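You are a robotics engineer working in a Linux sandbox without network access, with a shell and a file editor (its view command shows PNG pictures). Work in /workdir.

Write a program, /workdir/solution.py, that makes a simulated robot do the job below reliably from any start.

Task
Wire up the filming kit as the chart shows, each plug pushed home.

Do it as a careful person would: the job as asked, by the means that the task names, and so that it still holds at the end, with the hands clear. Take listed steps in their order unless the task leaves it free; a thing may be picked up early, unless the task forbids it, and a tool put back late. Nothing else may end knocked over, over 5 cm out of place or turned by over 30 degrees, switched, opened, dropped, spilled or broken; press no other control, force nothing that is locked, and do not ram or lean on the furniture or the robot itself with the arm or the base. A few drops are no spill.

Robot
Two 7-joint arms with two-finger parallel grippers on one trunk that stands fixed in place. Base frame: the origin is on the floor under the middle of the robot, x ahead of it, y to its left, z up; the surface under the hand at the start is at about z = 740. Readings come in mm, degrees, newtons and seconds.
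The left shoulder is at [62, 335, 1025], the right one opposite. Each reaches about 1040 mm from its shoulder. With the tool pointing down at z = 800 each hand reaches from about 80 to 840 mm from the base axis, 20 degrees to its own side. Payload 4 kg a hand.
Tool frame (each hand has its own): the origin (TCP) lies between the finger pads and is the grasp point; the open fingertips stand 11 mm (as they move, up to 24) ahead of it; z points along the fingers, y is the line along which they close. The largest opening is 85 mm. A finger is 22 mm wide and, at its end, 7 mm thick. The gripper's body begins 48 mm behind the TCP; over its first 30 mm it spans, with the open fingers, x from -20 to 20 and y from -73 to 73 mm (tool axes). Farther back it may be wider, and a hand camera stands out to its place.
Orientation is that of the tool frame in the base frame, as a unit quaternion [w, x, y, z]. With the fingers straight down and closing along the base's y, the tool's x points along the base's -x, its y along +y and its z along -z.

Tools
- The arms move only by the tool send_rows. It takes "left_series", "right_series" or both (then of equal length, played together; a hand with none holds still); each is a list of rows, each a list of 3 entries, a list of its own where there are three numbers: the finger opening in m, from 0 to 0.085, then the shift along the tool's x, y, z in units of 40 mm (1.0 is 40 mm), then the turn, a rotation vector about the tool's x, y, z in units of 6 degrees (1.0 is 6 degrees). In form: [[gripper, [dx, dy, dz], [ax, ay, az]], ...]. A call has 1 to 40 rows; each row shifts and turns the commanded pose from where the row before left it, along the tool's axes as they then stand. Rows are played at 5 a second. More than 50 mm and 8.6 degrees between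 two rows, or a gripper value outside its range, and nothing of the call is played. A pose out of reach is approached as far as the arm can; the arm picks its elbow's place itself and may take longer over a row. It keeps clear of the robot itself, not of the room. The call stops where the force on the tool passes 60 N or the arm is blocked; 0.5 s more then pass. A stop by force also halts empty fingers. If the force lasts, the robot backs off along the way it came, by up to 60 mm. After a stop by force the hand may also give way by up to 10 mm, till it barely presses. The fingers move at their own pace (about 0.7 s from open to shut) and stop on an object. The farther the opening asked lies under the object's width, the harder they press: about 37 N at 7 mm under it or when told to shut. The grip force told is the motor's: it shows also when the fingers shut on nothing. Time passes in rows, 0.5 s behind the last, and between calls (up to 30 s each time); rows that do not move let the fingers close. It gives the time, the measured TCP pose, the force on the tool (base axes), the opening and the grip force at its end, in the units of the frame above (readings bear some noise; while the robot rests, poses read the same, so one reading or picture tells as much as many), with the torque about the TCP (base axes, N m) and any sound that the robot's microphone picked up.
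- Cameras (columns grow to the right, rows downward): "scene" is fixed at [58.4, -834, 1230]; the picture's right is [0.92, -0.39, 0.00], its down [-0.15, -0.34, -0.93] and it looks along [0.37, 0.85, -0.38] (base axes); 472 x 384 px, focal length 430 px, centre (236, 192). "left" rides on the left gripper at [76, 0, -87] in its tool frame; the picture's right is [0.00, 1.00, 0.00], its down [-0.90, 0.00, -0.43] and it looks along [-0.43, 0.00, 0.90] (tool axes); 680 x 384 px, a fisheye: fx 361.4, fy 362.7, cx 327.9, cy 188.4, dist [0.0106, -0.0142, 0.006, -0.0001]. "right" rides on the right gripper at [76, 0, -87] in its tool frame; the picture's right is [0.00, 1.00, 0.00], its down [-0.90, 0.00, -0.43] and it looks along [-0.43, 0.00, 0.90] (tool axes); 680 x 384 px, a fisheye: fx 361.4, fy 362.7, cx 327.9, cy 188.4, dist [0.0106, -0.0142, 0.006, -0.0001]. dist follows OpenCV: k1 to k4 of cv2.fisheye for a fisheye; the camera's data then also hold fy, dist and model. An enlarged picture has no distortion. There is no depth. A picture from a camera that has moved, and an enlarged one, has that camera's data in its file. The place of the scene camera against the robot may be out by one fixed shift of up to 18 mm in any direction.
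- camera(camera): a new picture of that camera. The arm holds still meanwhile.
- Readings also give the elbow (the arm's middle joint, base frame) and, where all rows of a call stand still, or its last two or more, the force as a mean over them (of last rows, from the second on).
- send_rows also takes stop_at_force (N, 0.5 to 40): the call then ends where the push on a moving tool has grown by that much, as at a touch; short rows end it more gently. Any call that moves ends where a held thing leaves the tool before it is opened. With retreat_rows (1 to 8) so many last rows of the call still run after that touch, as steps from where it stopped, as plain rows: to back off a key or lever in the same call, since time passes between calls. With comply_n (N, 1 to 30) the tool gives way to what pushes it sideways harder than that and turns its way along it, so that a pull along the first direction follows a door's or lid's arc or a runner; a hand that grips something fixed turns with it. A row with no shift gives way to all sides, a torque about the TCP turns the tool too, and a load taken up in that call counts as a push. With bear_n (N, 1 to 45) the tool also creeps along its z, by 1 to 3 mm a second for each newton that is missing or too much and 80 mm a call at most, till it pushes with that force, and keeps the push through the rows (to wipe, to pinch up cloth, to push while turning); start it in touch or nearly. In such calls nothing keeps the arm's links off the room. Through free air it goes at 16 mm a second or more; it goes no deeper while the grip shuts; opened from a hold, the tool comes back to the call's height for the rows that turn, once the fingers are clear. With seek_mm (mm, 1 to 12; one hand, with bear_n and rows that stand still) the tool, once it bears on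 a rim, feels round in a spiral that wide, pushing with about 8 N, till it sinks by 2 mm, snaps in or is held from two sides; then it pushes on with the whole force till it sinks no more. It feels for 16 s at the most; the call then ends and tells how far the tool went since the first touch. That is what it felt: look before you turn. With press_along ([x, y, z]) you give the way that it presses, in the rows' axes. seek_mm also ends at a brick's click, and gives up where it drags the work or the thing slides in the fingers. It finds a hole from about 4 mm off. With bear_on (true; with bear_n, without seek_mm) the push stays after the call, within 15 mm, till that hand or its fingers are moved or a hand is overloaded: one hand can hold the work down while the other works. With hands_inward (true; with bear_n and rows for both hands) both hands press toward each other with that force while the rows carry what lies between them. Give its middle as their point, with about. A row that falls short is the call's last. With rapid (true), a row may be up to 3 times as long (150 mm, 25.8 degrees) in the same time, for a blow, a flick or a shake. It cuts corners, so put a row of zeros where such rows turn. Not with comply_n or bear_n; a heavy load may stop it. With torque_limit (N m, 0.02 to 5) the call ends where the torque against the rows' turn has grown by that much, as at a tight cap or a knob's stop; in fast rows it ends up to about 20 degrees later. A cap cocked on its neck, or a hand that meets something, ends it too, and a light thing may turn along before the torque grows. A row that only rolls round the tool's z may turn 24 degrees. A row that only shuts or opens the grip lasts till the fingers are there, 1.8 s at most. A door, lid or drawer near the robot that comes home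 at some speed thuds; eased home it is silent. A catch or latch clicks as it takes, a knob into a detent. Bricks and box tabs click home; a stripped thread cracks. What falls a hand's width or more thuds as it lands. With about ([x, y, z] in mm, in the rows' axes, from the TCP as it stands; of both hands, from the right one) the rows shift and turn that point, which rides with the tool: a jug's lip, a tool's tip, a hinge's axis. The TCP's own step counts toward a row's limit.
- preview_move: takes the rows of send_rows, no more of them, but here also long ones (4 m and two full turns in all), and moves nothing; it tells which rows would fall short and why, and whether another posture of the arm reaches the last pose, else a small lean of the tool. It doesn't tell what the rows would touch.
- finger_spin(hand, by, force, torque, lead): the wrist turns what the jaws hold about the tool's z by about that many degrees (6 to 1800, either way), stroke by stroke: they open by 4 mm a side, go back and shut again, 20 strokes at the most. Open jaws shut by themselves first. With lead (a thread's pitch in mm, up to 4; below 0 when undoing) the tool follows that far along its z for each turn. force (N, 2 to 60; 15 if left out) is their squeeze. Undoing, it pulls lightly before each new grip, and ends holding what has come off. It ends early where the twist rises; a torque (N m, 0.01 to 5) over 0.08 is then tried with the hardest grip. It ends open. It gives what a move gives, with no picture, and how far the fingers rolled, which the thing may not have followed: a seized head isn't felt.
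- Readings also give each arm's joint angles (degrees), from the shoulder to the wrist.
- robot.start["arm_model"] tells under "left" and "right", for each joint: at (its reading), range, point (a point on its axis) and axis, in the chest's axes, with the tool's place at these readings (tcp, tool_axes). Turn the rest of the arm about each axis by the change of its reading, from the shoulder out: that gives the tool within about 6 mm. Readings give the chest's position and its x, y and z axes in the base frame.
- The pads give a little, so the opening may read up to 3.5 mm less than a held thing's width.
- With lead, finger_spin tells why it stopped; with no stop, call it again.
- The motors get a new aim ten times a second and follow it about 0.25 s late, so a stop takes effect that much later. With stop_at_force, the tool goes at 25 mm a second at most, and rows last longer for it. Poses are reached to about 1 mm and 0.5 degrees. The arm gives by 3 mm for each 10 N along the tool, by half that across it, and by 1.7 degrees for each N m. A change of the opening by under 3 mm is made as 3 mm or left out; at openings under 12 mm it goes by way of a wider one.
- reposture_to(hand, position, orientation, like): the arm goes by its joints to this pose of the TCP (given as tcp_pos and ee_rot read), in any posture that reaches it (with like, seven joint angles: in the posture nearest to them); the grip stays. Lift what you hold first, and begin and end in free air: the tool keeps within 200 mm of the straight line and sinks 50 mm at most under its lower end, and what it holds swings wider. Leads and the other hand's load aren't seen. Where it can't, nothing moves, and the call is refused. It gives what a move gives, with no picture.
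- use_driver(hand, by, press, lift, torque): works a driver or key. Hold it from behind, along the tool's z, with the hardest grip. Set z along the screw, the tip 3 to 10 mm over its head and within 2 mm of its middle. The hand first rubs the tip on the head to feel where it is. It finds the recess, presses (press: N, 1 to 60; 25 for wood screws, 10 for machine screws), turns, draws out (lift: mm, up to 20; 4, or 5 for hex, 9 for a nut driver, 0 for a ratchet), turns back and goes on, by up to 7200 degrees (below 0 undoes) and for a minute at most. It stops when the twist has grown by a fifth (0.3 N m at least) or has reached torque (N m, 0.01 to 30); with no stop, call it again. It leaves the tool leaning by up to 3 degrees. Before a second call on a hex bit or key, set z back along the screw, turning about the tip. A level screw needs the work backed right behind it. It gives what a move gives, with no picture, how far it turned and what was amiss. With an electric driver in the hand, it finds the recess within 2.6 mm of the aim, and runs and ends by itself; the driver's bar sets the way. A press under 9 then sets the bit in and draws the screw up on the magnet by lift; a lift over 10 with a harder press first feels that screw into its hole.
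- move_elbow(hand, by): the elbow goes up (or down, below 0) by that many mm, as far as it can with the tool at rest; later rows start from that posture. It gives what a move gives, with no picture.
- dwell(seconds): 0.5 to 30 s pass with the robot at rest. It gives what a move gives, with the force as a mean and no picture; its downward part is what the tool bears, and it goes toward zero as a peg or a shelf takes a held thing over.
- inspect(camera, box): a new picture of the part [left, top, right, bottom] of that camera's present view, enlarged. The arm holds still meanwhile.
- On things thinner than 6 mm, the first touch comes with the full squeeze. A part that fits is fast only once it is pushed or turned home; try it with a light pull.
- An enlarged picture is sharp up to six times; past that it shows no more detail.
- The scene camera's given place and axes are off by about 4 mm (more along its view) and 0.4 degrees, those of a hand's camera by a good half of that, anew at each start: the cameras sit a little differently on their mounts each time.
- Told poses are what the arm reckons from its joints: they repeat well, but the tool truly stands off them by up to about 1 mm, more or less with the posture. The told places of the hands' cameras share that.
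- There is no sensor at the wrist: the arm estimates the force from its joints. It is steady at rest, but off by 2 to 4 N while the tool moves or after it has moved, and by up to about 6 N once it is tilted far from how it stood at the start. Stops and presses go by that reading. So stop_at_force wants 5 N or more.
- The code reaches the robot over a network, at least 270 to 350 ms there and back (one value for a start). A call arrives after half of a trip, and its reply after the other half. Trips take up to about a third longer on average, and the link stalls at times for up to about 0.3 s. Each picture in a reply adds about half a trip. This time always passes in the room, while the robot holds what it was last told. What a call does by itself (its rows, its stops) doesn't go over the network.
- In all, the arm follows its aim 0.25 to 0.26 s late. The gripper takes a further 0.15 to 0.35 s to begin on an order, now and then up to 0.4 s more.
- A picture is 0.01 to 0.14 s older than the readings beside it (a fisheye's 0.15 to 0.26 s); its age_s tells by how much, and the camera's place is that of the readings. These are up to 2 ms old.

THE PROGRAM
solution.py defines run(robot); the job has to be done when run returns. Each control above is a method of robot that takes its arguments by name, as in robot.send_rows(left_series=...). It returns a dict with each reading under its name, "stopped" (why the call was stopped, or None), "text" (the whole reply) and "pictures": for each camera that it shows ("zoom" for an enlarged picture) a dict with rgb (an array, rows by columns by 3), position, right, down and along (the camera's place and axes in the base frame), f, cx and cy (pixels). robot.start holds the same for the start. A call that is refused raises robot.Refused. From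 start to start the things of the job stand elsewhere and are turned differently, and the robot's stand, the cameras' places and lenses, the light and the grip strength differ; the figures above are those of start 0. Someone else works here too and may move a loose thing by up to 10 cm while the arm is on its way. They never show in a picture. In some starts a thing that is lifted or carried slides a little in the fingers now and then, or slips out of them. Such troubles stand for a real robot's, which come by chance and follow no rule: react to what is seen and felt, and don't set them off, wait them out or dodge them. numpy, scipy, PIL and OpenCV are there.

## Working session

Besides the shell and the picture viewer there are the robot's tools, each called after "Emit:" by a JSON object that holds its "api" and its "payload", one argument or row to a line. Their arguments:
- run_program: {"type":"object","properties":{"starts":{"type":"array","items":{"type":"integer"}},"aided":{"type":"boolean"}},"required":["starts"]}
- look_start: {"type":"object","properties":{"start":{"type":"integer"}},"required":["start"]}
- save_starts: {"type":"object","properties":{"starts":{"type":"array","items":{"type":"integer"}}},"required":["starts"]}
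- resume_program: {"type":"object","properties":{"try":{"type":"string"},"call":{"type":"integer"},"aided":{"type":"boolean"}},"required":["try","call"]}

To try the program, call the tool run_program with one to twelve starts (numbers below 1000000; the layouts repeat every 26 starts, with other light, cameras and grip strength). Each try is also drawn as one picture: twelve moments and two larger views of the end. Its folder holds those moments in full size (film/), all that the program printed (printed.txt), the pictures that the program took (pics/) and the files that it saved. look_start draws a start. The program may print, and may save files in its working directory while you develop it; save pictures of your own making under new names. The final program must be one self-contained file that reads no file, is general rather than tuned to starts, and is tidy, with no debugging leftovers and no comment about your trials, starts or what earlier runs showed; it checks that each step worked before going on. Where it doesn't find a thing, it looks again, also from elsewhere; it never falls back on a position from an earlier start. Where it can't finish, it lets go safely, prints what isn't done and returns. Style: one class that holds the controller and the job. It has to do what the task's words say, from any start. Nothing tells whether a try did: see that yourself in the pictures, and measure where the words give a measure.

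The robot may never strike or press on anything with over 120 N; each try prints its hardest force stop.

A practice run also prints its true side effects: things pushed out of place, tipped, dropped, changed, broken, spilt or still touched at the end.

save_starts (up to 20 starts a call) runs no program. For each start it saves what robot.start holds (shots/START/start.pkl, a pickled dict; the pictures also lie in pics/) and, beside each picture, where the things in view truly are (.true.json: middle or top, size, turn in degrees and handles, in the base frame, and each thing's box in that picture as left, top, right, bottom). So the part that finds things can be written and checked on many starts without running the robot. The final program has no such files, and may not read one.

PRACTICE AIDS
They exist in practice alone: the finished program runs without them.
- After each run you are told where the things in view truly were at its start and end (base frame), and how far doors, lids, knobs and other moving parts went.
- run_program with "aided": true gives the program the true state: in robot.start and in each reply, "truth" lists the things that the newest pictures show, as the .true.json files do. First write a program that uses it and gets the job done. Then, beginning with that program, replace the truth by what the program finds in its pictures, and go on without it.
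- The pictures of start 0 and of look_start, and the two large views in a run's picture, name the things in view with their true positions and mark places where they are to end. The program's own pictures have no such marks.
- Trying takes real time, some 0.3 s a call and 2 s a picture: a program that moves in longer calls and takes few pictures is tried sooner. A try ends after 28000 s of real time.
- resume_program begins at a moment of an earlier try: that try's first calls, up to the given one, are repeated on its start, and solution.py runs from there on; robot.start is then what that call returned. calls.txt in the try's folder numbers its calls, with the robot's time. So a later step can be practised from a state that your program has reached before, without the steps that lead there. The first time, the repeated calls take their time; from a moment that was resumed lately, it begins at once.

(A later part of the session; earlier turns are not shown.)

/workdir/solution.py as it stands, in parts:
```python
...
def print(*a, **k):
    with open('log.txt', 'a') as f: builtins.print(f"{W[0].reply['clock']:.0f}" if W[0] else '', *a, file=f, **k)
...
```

View /workdir/v/a.png

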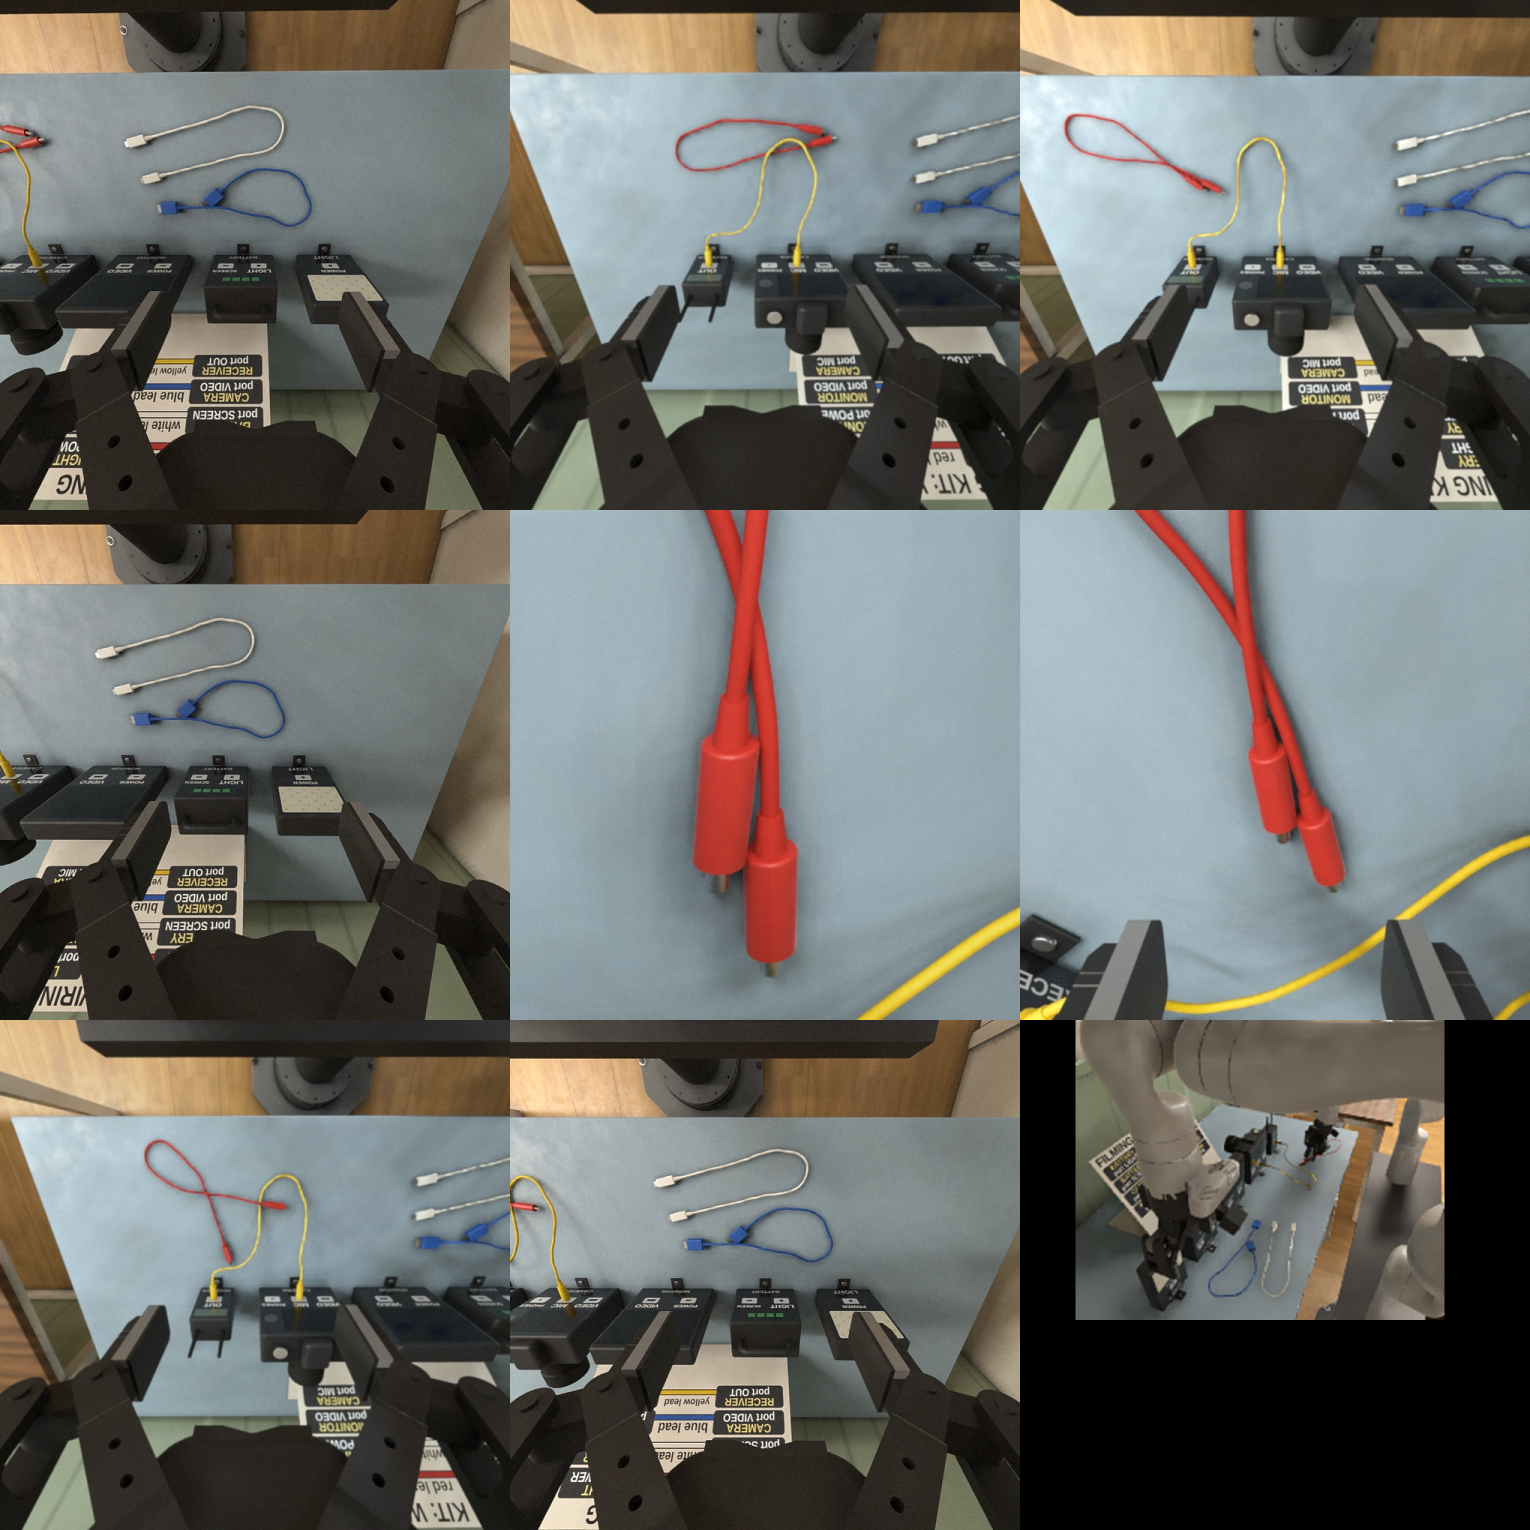

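```bash
cd /workdir && grep -v '   push' runs/015_start14/log.txt | awk '$1>=252 && $1<=900' | grep -e STEP -e set_down -e Setback -e hoist -e ' down' -e route| sed 's/array//; s/  */ /g' | cut -c1-130; echo; grep -v '   push' runs/015_start18/log.txt | awk '$1>=690' | grep -v -e lined -e ' port ' | sed 's/array//; s/  */ /g' | cut -c1-200
cat > dev/x1.py <<'E'
import numpy as np, cv2
def run(robot):
    print(robot.start['right_tcp_pos'], robot.start['right_width'], robot.start['right_ft_force'])
    def pic(n):
        r=robot.inspect(camera='right',box=[200,100,460,360]); cv2.imwrite(n+'.png',r['pictures']['zoom']['rgb'][:,:,::-1])
    pic('a0')
    for i,w in enumerate((20,16,13,9,0)):
        r=robot.send_rows(right_series=[[w/1000,[0,0,0],[0,0,0]]])
        print(w,r['right_width'],r['right_tcp_pos'],r['right_ft_force'],r['right_gripper_force'],r['stopped'],r.get('heard')); pic(f'a{i+1}')
E
cp dev/x1.py solution.py
```

```text
252 STEP z23 c108 (164, 'take_plug', 'red', ([321., -98., 746.]), 'right') edge 201.5
273 down w 11.9 yaw 75 open 32 cost 4 sq True [0.3 0.3 1. ] [-18. 62. -70. 140. -76. -42. -53.] 57
273 Setback: no room to set the plug down.
278 Setback: it has to be tried anew.
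286 STEP z27 c124 (167, 'take_plug', 'red', ([263., -79., 746.]), 'right') edge 201.0
307 down w 11.9 yaw 102 open 39 cost 8 sq True [ 0.3 -0.1 1.3] [-16. 68. -76. 139. -87. -46. -22.] 65
307 set_down w 11.9 [269.9 -93.7 768.9] 102 -> [393. -52.6 768.9] 43
332 STEP z31 c142 (159, 'take_plug', 'red', ([407., -40., 746.]), 'right') edge 201.5
353 down w 11.9 yaw 36 open 26 cost 2 sq True [-0.1 0. -0.2] [ 4. 53. -55. 128. -77. -42. -98.] 42
353 set_down w 11.9 [394. -52.3 767.4] 36 -> [372. -75.7 767.4] 32
374 STEP z35 c160 (188, 'take_plug', 'red', ([392., -85., 746.]), 'right') edge 201.0
397 down w 11.9 yaw 88 open 51 cost 31 sq False [1.5 0. 3.8] [-22. 70. -77. 124. -96. -49. -12.] 68
397 set_down w 11.9 [387.2 -92.9 771.4] 88 -> [ 396.8 -219.8 771.4] -21
422 STEP z39 c178 (161, 'take_plug', 'red', ([ 403., -224., 746.]), 'right') edge 201.5
442 down w 11.9 yaw -18 open 26 cost 0 sq True [0.3 0.1 0.2] [ -7. 52. -57. 139. -81. -57. -146.] 42
442 set_down w 11.9 [ 387.2 -219.8 767.8] -18 -> [ 371.2 -148.2 767.8] 19
466 STEP z43 c196 (187, 'take_plug', 'red', ([393., -52., 746.]), 'left') edge 201.0
489 down w 11.5 yaw 29 open 26 cost 0 sq True [0. 0.3 0.2] [ 36. 58. -47. 95. -112. -66. -142.] 39
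489 set_down w 11.5 [378.8 -58.9 767.8] 29 -> [392.3 -26.3 767.8] 38
511 STEP z47 c215 (185, 'take_plug', 'red', ([404., -17., 746.]), 'left') edge 201.0
532 down w 11.9 yaw 33 open 26 cost 0 sq True [ 0.5 0.3 -0.1] [ 33. 56. -45. 99. -112. -64. -144.] 37
532 set_down w 11.9 [391.1 -24.3 767.5] 33 -> [350.9 -72.6 767.5] 15
555 STEP z51 c233 (163, 'drag_out', 'red', ([204.7, -50.6, 742. ]), None) edge 201.0
575 down w 2.9 yaw 5 open 18 cost 0 sq False [-0.1 -0.2 0.3] [ 38. 52. -56. 136. -90. -60. -158.] 42
575 hoist
575 no route right [ 360.9 6.9 1012.1] 5 [ 350.9 -243.1 792.1] 5
575 no route right [ 360.9 6.9 1012.1] 5 [ 350.9 -183.1 792.1] 5
616 STEP z54 c250 (92, 'take_plug', 'red', ([445., 54., 746.]), 'left') edge 200.5
638 down w 11.9 yaw -51 open 32 cost 4 sq True [ 0.4 -0.8 0.6] [ -7. 56. -57. 122. -85. -36. -64.] 45
638 set_down w 11.9 [436.9 64.2 768.2] -51 -> [399.4 65.3 768.2] -85
660 STEP z58 c268 (158, 'take_plug', 'red', ([406., 50., 746.]), 'left') edge 201.0
682 down w 11.9 yaw -75 open 26 cost 0 sq True [ 0.4 -0.2 0.4] [ -8. 53. -54. 123. -96. -26. -31.] 41
682 set_down w 11.9 [404.1 61.9 768. ] -75 -> [362.4 65.9 768. ] -95
705 STEP z62 c286 (158, 'take_plug', 'red', ([370., 53., 746.]), 'left') edge 201.0
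727 down w 11.5 yaw -86 open 26 cost 0 sq True [ 0.1 -0.6 -0.4] [ -7. 51. -51. 125. -104. -21. -14.] 38
727 set_down w 11.5 [371.2 61.7 767.2] -86 -> [396.5 114.5 767.3] -64
767 STEP z66 c304 (158, 'take_plug', 'red', ([410., 103., 746.]), 'left') edge 201.0
788 down w 11.5 yaw -49 open 26 cost 0 sq True [-0.4 -0.3 -0.3] [ -7. 47. -48. 132. -71. -26. -82.] 34
788 set_down w 11.5 [401. 112.2 767.3] -49 -> [375.9 90. 767.3] -65
810 STEP z70 c324 (158, 'take_plug', 'red', ([385., 80., 746.]), 'left') edge 201.0
832 down w 11.9 yaw -62 open 26 cost 0 sq True [ 0.4 -0.4 0.1] [ -8. 50. -53. 132. -76. -28. -66.] 39
832 set_down w 11.9 [379.3 89.8 767.7] -62 -> [391.7 160. 767.7] -27
855 STEP z74 c343 (157, 'take_plug', 'red', ([406., 155., 746.]), 'left') edge 201.0
876 down w 11.5 yaw -21 open 26 cost 0 sq True [-0. -0.3 0.1] [ -8. 50. -54. 139. -68. -44. -115.] 40
876 set_down w 11.5 [393.6 159.7 767.7] -21 -> [374. 88.6 767.7] -51
899 STEP z78 c361 (164, 'take_plug', 'red', ([405., -94., 746.]), 'left') edge 201.5

692 STEP z59 c279 (266, 'take_plug', 'blue', ([353., -79., 746.]), 'left') edge 200.0
692 take left head -112 score 0.91 MONITOR VIDEO True
708 Setback: the plug is not where it was seen.
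710 Setback: it has to be tried anew.
718 STEP z64 c291 (304, 'take_plug', 'blue', ([353., -77., 746.]), 'left') edge 200.0
718 take left head -112 score 0.98 MONITOR VIDEO True
730 Setback: the plug is not where it was seen.
732 Setback: it has to be tried anew.
741 STEP z68 c301 (306, 'take_plug', 'blue', ([360., 125., 746.]), 'right') edge 200.0
741 take right head 90 score 0.87 CAMERA VIDEO True
754 close z70 [359.2 112.8 746. ] [-112.5 0. 0. ] sh 0.55 T[361.8 114.5 746. ] -113 90
764 down w 21.6 yaw 82 open 41 cost 21 sq False [0.2 0.2 0.6] [ 17. 57. -52. 107. -108. -31. -28.] 42
764 set_down w 21.6 [358.8 109. 768.2] 83 -> [257.8 27.1 768.2] 54
790 STEP z72 c319 (270, 'take_plug', 'blue', ([260., 36., 746.]), 'left') edge 200.5
790 take left head -128 score 0.99 CAMERA VIDEO True
807 close z75 [263.4 34.9 746. ] [-129.5 0. 0. ] sh 0.81 T[261.7 31.6 746. ] -129 89
817 down w 21.2 yaw -130 open 35 cost 0 sq True [0.5 0.1 0.4] [ -9. 73. -78. 124. -106. -52. 21.] 71
817 inhand z76 w 21.2 [-3.4 0.3 24.7] d [0.3 0.6 0. ] [0.4 0. 0.3] sh 0.83 [263.6 34.3 746. ] T[262.7 31.6 746. ] -129 89
839 inhand z77 w 21.2 [-5.5 1. 25.5] d [ 2.3 0.7 -0. ] [-0.7 -0.4 -0.1] sh 0.93 [ 454.3 -187.5 791.7] T[ 454.5 -189. 791. ] 0 89
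866 gap CAMERA VIDEO 0.99 z78 T[ 484.5 -190. 790. ] 0 89
876 STEP z80 c356 (190, 'take_plug', 'blue', ([ 423., -113., 746.]), 'right') edge 200.5
876 take right head -0 score 1.00 MONITOR VIDEO True
887 SHORT right [412. 7. 880.] 0 [443.6 -52. 880. ] 0 [ 175. -58. 94. 114. -98. -80. -109.] None [1.3, -0.9, -0.3] 64 clock: 886.9 left_tcp_pos: [399.4, 470.2, 1099.6] left_ee_rot: [-0.002, -0.002, 1.
900 reposture right [ 420.1 -299.9 1129.8] 39
909 close z83 [ 424.4 -112.9 746. ] [0.1 0. 0. ] sh 0.86 T[ 426.5 -114. 746. ] 0 90
920 down w 21.2 yaw 0 open 35 cost 0 sq True [0.9 0.1 0. ] [ 4. 52. -55. 128. -84. -53. -128.] 41
920 inhand z84 w 21.2 [ 0.4 1.4 22.8] d [-2.8 1.5 -0. ] [ 0.2 -0.8 0.3] sh 0.96 [ 421.6 -111.4 746. ] T[ 426.5 -113. 746. ] 0 90
928 inhand z85 w 21.2 [ 0.2 1.4 22.9] d [ 0.2 -0.1 -0. ] [-0.2 0. -0.4] sh 0.98 [444.8 -78.4 789.3] T[449.5 -80. 790. ] 0 90
958 gap MONITOR VIDEO 0.78 z86 T[484.5 -80. 790. ] 0 90
968 STEP z88 c399 (391, 'take_plug', 'white', ([276. , -14. , 744.5]), 'left') edge 200.5
968 take left head -128 score 0.98 MONITOR POWER True
984 close z91 [280. -9.9 744.5] [-126.3 0. 0. ] sh 0.77 T[278. -14.4 744. ] -126 90
994 down w 14.0 yaw -126 open 28 cost 0 sq True [-0.1 0.3 0.1] [ -3. 72. -76. 118. -107. -50. 18.] 68
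994 inhand z92 w 14.0 [-3.3 0.2 25.9] d [ 0.6 -0.1 -0. ] [-0.2 0.3 0.2] sh 1.00 [279.6 -10.4 744.5] T[278. -14.4 745. ] -126 90
1006 inhand z93 w 14.0 [-5.3 1.9 26.6] d [2.2 1.7 0. ] [-0.3 -0.1 -0.1] sh 0.98 [454.9 -5.8 789.7] T[455.7 -8. 789. ] -1 90
1029 gap MONITOR POWER 0.45 z94 T[484.8 -10. 790. ] 0 90
1038 STEP z96 c434 (430, 'take_plug', 'white', ([354. , -96. , 744.5]), 'right') edge 200.5
1038 take right head -142 score 0.96 BATTERY SCREEN True
1051 close z98 [351.9 -96.4 744.5] [-145.9 0. 0. ] sh 0.77 T[354.5 -96. 744. ] -146 90
1062 down w 14.0 yaw 19 open 34 cost 29 sq False [-0. 0.4 0.5] [ 8. 51. -56. 138. -74. -51. -128.] 42
1062 set_down w 14.0 [348.1 -97.4 768.1] 19 -> [256.5 -44.8 768.1] 6
1070 SHORT right [256.5 -44.8 793.1] 6 [265.9 -49.5 837.5] 6 [ 26. 38. -62. 132. -104. -55. -137.] stopped in row 7 (right hand): the force on the tool changed by as much as was asked; the commanded p
1070 Setback: the carry ended early (stopped in row 7 (right hand): the force on the tool changed by as much as was asked; the commanded pose now lies on the row's line, as far along as the tool got).
1070 let_go [265.9 -49.5 837.5] 14.0
1080 Setback: it has to be tried anew.
1087 STEP z100 c453 (394, 'take_plug', 'white', ([271. , -53. , 744.5]), 'left') edge 200.5
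1087 take left head 172 score 1.00 BATTERY SCREEN True
1104 close z103 [276.3 -52.6 744.5] [173. 0. 0.] sh 0.79 T[274.3 -53.8 744. ] 173 90
1115 down w 14.0 yaw 173 open 28 cost 0 sq True [-0.6 -0.5 -0.1] [ 14. 85. -87. 90. -115. -85. 84.] 85
1115 inhand z104 w 14.0 [-2.6 -1. 25.4] d [ 0.6 -0.5 0. ] [ 0.2 -1. 0.1] sh 0.98 [275.8 -52. 744.5] T[274.3 -53.8 745. ] 174 90
1131 inhand z105 w 14.0 [-4.1 0.8 26. ] d [ 1.7 1.8 -0. ] [-0.7 0.1 0. ] sh 1.00 [453.9 108.6 789. ] T[454.8 106. 789. ] 0 90
1161 gap BATTERY SCREEN -0.49 z106 T[484.8 105. 791. ] 0 87
1169 gap LIGHT POWER 0.73 z107 T[485. 295. 790.] -180 90
1177 gap BATTERY LIGHT 0.25 z108 T[485. 165. 790.] -1 90
1184 gap BATTERY SCREEN -0.05 z109 T[484.8 105. 791. ] 0 87
1191 gap MONITOR POWER 0.08 z110 T[484.8 -10. 790. ] 0 91
1205 gap MONITOR VIDEO None z111 T[421.5 -70.9 746. ] 10 90
1205 Setback: no blue plug shows in MONITOR VIDEO.
1219 gap CAMERA VIDEO 1.14 z112 T[ 484.5 -190. 790. ] -1 90
1233 gap CAMERA MIC 1.13 z113 T[ 485. -240. 790.] 0 90
1240 gap RECEIVER OUT 1.07 z114 T[ 485. -400. 790.] -1 90
1251 STEP z116 c535 (190, 'take_plug', 'blue', ([421., -69., 746.]), 'right') edge 200.5
1251 take right head 7 score 0.99 MONITOR VIDEO True
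1264 close z118 [419.7 -69.5 746. ] [9.7 0. 0. ] sh 0.72 T[421.5 -70.9 746. ] 10 90
1274 down w 20.9 yaw 10 open 35 cost 0 sq True [ 0.1 -0.1 0.4] [ 9. 52. -53. 125. -84. -50. -120.] 40
1274 inhand z119 w 20.9 [ 0.3 1.5 23.3] d [-3.3 1.4 -0. ] [-0.3 -0.9 0.1] sh 0.95 [416.2 -68.7 746. ] T[421.5 -68.9 746. ] 10 90
1280 inhand z120 w 20.9 [ 0.4 1.6 23.3] d [-0. 0.2 0. ] [ 0. 0.7 -0.1] sh 0.95 [445.1 -78.1 789.9] T[450.5 -79. 790. ] 0 90
1308 gap MONITOR VIDEO 0.27 z121 T[484.5 -80. 790. ] 0 90
1321 gap LIGHT POWER 0.04 z122 T[485. 295. 790.] -180 90
1329 gap BATTERY LIGHT 0.02 z123 T[485. 165. 790.] -1 90
1336 gap BATTERY SCREEN -0.48 z124 T[484.8 105. 791. ] 0 87
1343 gap MONITOR POWER 0.84 z125 T[484.8 -10. 790. ] 0 91
1356 gap MONITOR VIDEO 0.63 z126 T[484.5 -80. 790. ] 0 90
1371 gap CAMERA VIDEO 1.43 z127 T[ 484.5 -190. 790. ] -1 91
1384 gap CAMERA MIC 0.94 z128 T[ 485. -240. 790.] 0 90
1392 gap RECEIVER OUT 1.02 z129 T[ 485. -400. 790.] -1 90
1400 All eight plugs are home.
```

Emit:
{"api": "resume_program", "payload": {
  "try": "015_start20",
  "call": 274,
  "aided": true
}}

```text
start 20: the program ran to its end; ended at 675 s after 11 calls; force stops 0; side effects: fd red lead a is still touched; fd red lead is still touched; picture: runs/016_start20/film.png
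truly, at the start (base frame, mm): red lead middle [344.0, -244.0, 743.0]; red plug middle [284.0, -119.0, 746.0], turned 13.0 degrees; red plug middle [342.0, -105.0, 746.0], turned 13.0 degrees; white lead middle [341.0, 205.0, 743.0]; white plug middle [343.0, 68.0, 744.0], turned -167.0 degrees; white plug middle [401.0, 82.0, 744.0], turned -167.0 degrees; blue lead middle [408.0, 325.0, 743.0]; blue plug middle [436.0, 190.0, 746.0], turned -155.0 degrees; blue plug middle [491.0, 214.0, 746.0], turned -155.0 degrees; yellow lead middle [509.0, -116.0, 743.0]; yellow plug middle [543.0, -19.0, 746.0], turned 3.0 degrees; yellow plug middle [602.0, -16.0, 746.0], turned 3.0 degrees
truly, at the end (base frame, mm): red lead middle [354.0, -393.0, 743.0]; red plug middle [414.0, -284.0, 746.0], turned -39.0 degrees; red plug middle [409.0, -264.0, 747.0], turned -22.0 degrees; white lead middle [341.0, 205.0, 743.0]; white plug middle [343.0, 68.0, 744.0], turned -167.0 degrees; white plug middle [401.0, 82.0, 744.0], turned -167.0 degrees; blue lead middle [440.0, 268.0, 746.0]; blue plug middle [435.0, 186.0, 746.0], turned -140.0 degrees; blue plug middle [453.0, 105.0, 748.0], turned -177.0 degrees; yellow lead middle [426.0, -192.0, 764.0]; yellow plug middle [536.0, -140.0, 790.0], turned -90.0 degrees; yellow plug middle [537.0, -300.0, 790.0], turned -90.0 degrees
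[396.7, -304.2, 767.8] 26.0 [1.4, 0.6, 0.1]
20 20.1 [396.7, -304.4, 768.0] [1.3, 0.7, 0.1] 0.0 None None
16 16.1 [396.7, -304.4, 768.0] [1.4, 0.7, 0.2] 0.2 None None
13 14.9 [396.7, -304.4, 768.0] [1.4, 0.6, 0.1] 5.1 None None
9 12.7 [396.5, -303.9, 769.0] [-0.2, 1.0, 2.9] 12.6 None None
0 2.8 [396.9, -305.4, 771.4] [0.7, -2.6, 9.8] 26.8 None None
```

```bash
cd /workdir && ls && wc -l src/*.py && cat build.sh && cat src/a_head.py
```

```text
build.sh
dev
pics
runs
shots
solution.py
src
src_014
start0
v
  175 src/a_head.py
  274 src/b_vis.py
  290 src/c_ctl.py
  405 src/d_job.py
  127 src/e_plug.py
 1271 total
#!/bin/bash
cd /workdir
python3 - "$@" <<'P'
import sys
s=''.join(open(f'src/{n}.py').read() for n in('a_head','b_vis','c_ctl','d_job')).replace('PLUG_IN\n',open('src/e_plug.py').read())
if len(sys.argv)==1: s=''.join(l for l in s.splitlines(True) if '# DEV' not in l)
for f in sys.argv[1:]: s+=open(f).read()
compile(s,'solution.py','exec'); open('solution.py','w').write(s); print(len(s.split('\n')),'lines')
P
"""Wire up the filming kit: both plugs of each lead go into the ports that the chart names.

Lengths are in mm and angles in degrees. A pose is a pair (position, rotation matrix) in the base frame.
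A plug's own frame has its origin in the middle of its body, x toward its tip and z up.
"""
from itertools import product
from types import SimpleNamespace

import cv2
import numpy as np
from scipy.ndimage import map_coordinates
from scipy.optimize import least_squares
from scipy.spatial.transform import Rotation

# The kit: its ports from left to right, and the chart.
PORTS = ("LIGHT POWER", "BATTERY LIGHT", "BATTERY SCREEN", "MONITOR POWER", "MONITOR VIDEO",
         "CAMERA VIDEO", "CAMERA MIC", "CAMERA PHONES", "RECEIVER OUT")
CHART = {"yellow": ("CAMERA MIC", "RECEIVER OUT"),
         "red": ("LIGHT POWER", "BATTERY LIGHT"),
         "blue": ("MONITOR VIDEO", "CAMERA VIDEO"),
         "white": ("BATTERY SCREEN", "MONITOR POWER")}
PLUGS = {"yellow": SimpleNamespace(tip=14.0, wide=12.0, thick=12.0, round=True),
         "red": SimpleNamespace(tip=10.0, wide=12.0, thick=12.0, round=True),
         "blue": SimpleNamespace(tip=9.0, wide=21.0, thick=12.0, round=False),
         "white": SimpleNamespace(tip=6.5, wide=14.0, thick=9.0, round=False)}
HALF_BODY = 15.0                    # half the length of a plug's body
RELIEF = 7.5                        # the thickness of the strain relief behind it
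CORD = 4.5                          # and of the cable
PLATE = np.array([28.0, 18.0])      # the light plate round each port
TABLE_Z = 740.0
PORT_Z = TABLE_Z + 50.0
CABLE = 470.0                       # the least that a lead reaches from its port
KIT_TOP = TABLE_Z + 210.0

# The robot.
SIDE = {"left": 1, "right": -1}
SHOULDER = np.array([60.0, 335.0, 1025.0])
UPPER_ARM, FOREARM, WRIST_TO_TCP = 420.8, 314.3, 309.5
SWIVEL = 40.0                       # how far the elbow is held out to the side
JOINT_STIFFNESS = np.array([800.0] * 4 + [410.0] * 3)   # N m for a radian
FINGER_HEEL = np.array([11.0, 0.0, 24.5])   # lowest corner of the shut fingers, in the tool frame
FINGER_TOE = np.array([-11.0, 0.0, 24.5])   # and their foremost
TILT = 20.0                         # forward lean of the fingers, which keeps the hand off the devices
AHEAD, LEFT, UP = np.eye(3)

# The way of working.
CLEAR_Z = TABLE_Z + 140.0           # height of the TCP at which an empty hand crosses the leads
CARRY_Z = TABLE_Z + 97.0            # and the least at which it carries a plug
HOVER = 70.0                        # the hand looks at what it is to take from this far above its grasp
SKEWS = (0, -15, 15, -30, 30, -45, 45)      # angles at which fingers may come down over a plug
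AIMS = ((0, 0), (0, 0), (0, 2), (0, -2), (2, 0), (-2, 0))   # where a plug feels for the opening, aside and up
GRIP_FORCES = (21, 24, 27)          # the hardest pushes on a plug held by its body
SHOULDER_FORCES = (14, 22, 30, 38, 45)      # and with the fingers behind its body
ROCKS = ((0, 0, 0), (0, 0, 3), (0, 0, -3), (0, 2, 0), (0, -2, 0))   # how it is rocked meanwhile, to straighten it
SNAG_FORCE = 14.0
MOST_SWING = 215.0                  # a held plug is turned no farther, lest its cable wind round the fingers
LEASH = 400.0                       # how far one plug may go from the other without dragging it along
TIP_OVER = 50.0                     # the roll at which a flat plug that stands on its edge is let go
TRACE_STEP = 5.0
MOST_STEPS = 45

Setback = RuntimeError              # a step did not work: the hand lets go, and the job looks at the table again


# ---------------------------------------------------------------- geometry

def wrap(angle):
    return (angle + 180.0) % 360.0 - 180.0


def turn(axis, angle):
    return Rotation.from_rotvec(np.radians(angle) * np.asarray(axis)).as_matrix()


def turn_between(first, second):
    """The rotation vector from one orientation to another, in the axes of the first."""
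    return np.degrees(Rotation.from_matrix(first.T @ second).as_rotvec())


def tool_axes(yaw, tilt):
    """Fingers down and leaning toward the heading `yaw`, with the camera behind them."""
    return turn(UP, yaw) @ turn(LEFT, 180.0 - tilt)


def heading(axes):
    """The heading of a tool or a plug, told by its y axis."""
    return np.degrees(np.arctan2(-axes[0, 1], axes[1, 1]))


def pitch_of(axes):
    """How far a plug points downward."""
    return -np.degrees(np.arcsin(axes[2, 0]))


def resting(colour, place, yaw, pitch):
    """The pose of a plug on the table at a place: flat, unless its pitch shows that one end is propped up."""
    pitch *= abs(pitch) > 4
    level = TABLE_Z + PLUGS[colour].thick / 2 + HALF_BODY * abs(np.sin(np.radians(pitch)))
    return np.r_[place[:2], level], turn(UP, yaw) @ turn(LEFT, pitch)


def compose(outer, inner):
    return outer[0] + outer[1] @ inner[0], outer[1] @ inner[1]


def invert(pose):
    return -pose[1].T @ pose[0], pose[1].T


def shifted(pose, shift):
    return pose[0] + shift, pose[1]


def between(first, second, swing, step=35.0):
    """Poses from first to second, a row apart, the heading changing by `swing` on the way."""
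    lean = turn_between(first[1], turn(UP, -swing) @ second[1])
    shift = second[0] - first[0]
    count = int(max(1, np.linalg.norm(shift) / step + 1, (abs(swing) + np.linalg.norm(lean)) / 8.0 + 1))
    return [(first[0] + shift * part, turn(UP, swing * part) @ first[1] @ turn(lean, part))
            for part in np.arange(1, count + 1) / count]


def dragged(end, start, shift, length):
    """Where the end of a cable of that length comes to lie when its start is drawn straight across the table."""
    for part in np.linspace(0, 1, 12):
        cable = (end - start - part * shift) * [1, 1, 0]
        end = end - cable * max(0.0, 1 - length / (np.linalg.norm(cable) + 1e-6))
    return end


def elbow_place(hand, wrist, leeway=0.0):
    """The elbow, held out to the side, for a place of the wrist; None if that is too near or too far."""
    shoulder = SHOULDER * [1, SIDE[hand], 1]
    span = np.linalg.norm(wrist - shoulder)
    if not 262.0 - 8 * leeway < span < 712.0 + 8 * leeway:
        return None
    along = (wrist - shoulder) / span
    above = (UP - along[2] * along) / np.sqrt(1 - along[2] ** 2)
    run = (UPPER_ARM ** 2 - FOREARM ** 2 + span ** 2) / (2 * span)
    return shoulder + run * along + np.sqrt(UPPER_ARM ** 2 - run ** 2) * turn(along, -SIDE[hand] * SWIVEL) @ above


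def posture(hand, pose, leeway=0.0):
    """Joint angles at a pose, with the elbow out and the wrist bent back; None if the arm can't be so.

    With a leeway of 1 it may come nearer to its limits.
    """
    side, wrist = SIDE[hand], pose[0] - pose[1][:, 2] * WRIST_TO_TCP
    elbow = elbow_place(hand, wrist, leeway)
    if elbow is None:
        return None
    upper, fore = (elbow - SHOULDER * [1, side, 1]) / UPPER_ARM, (wrist - elbow) / FOREARM
    hinge = np.cross(upper, fore)
    bend = np.degrees(np.arctan2(np.linalg.norm(hinge), upper @ fore))
    hinge /= np.linalg.norm(hinge)
    upper_axes, fore_axes = (np.c_[np.cross(hinge, link), hinge, link] for link in (upper, fore))
    top = Rotation.from_matrix(upper_axes).as_euler("ZYZ", degrees=True)
    end = Rotation.from_matrix(fore_axes.T @ pose[1] * [-1, -1, 1]).as_euler("ZYZ", degrees=True)
    joints = np.array([-side * top[0], top[1], side * top[2], bend,
                       wrap(side * end[0] + 180), -end[1], wrap(side * end[2] + 180)])
    free = abs(joints[4]) < 166 + 6 * leeway and -111 - 4 * leeway < joints[5] < -10 and abs(joints[6]) < 160 + 10 * leeway
    return joints if free else None


def hand_boxes(opening):
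    """The fingers, their links, the gripper's body and the camera as boxes (low, high) in the tool frame."""
    pad = opening / 2 + 8.0
    slabs = ((11, pad, -12, 24.5), (14, pad + 23, -35, -15), (20, 35, -75, -15), (14, 60, -50, -35),
             (14, 70, -80, -50), (40, 45, -200, -70))
    return np.array([((-x, -y, back), (x, y, front)) for x, y, back, front in slabs]
                    + [((40, -30, -125), (104, 30, -68))], float)


def hand_corners(opening):
    return np.array([corner for box in hand_boxes(opening) for corner in product(*box.T)])
```

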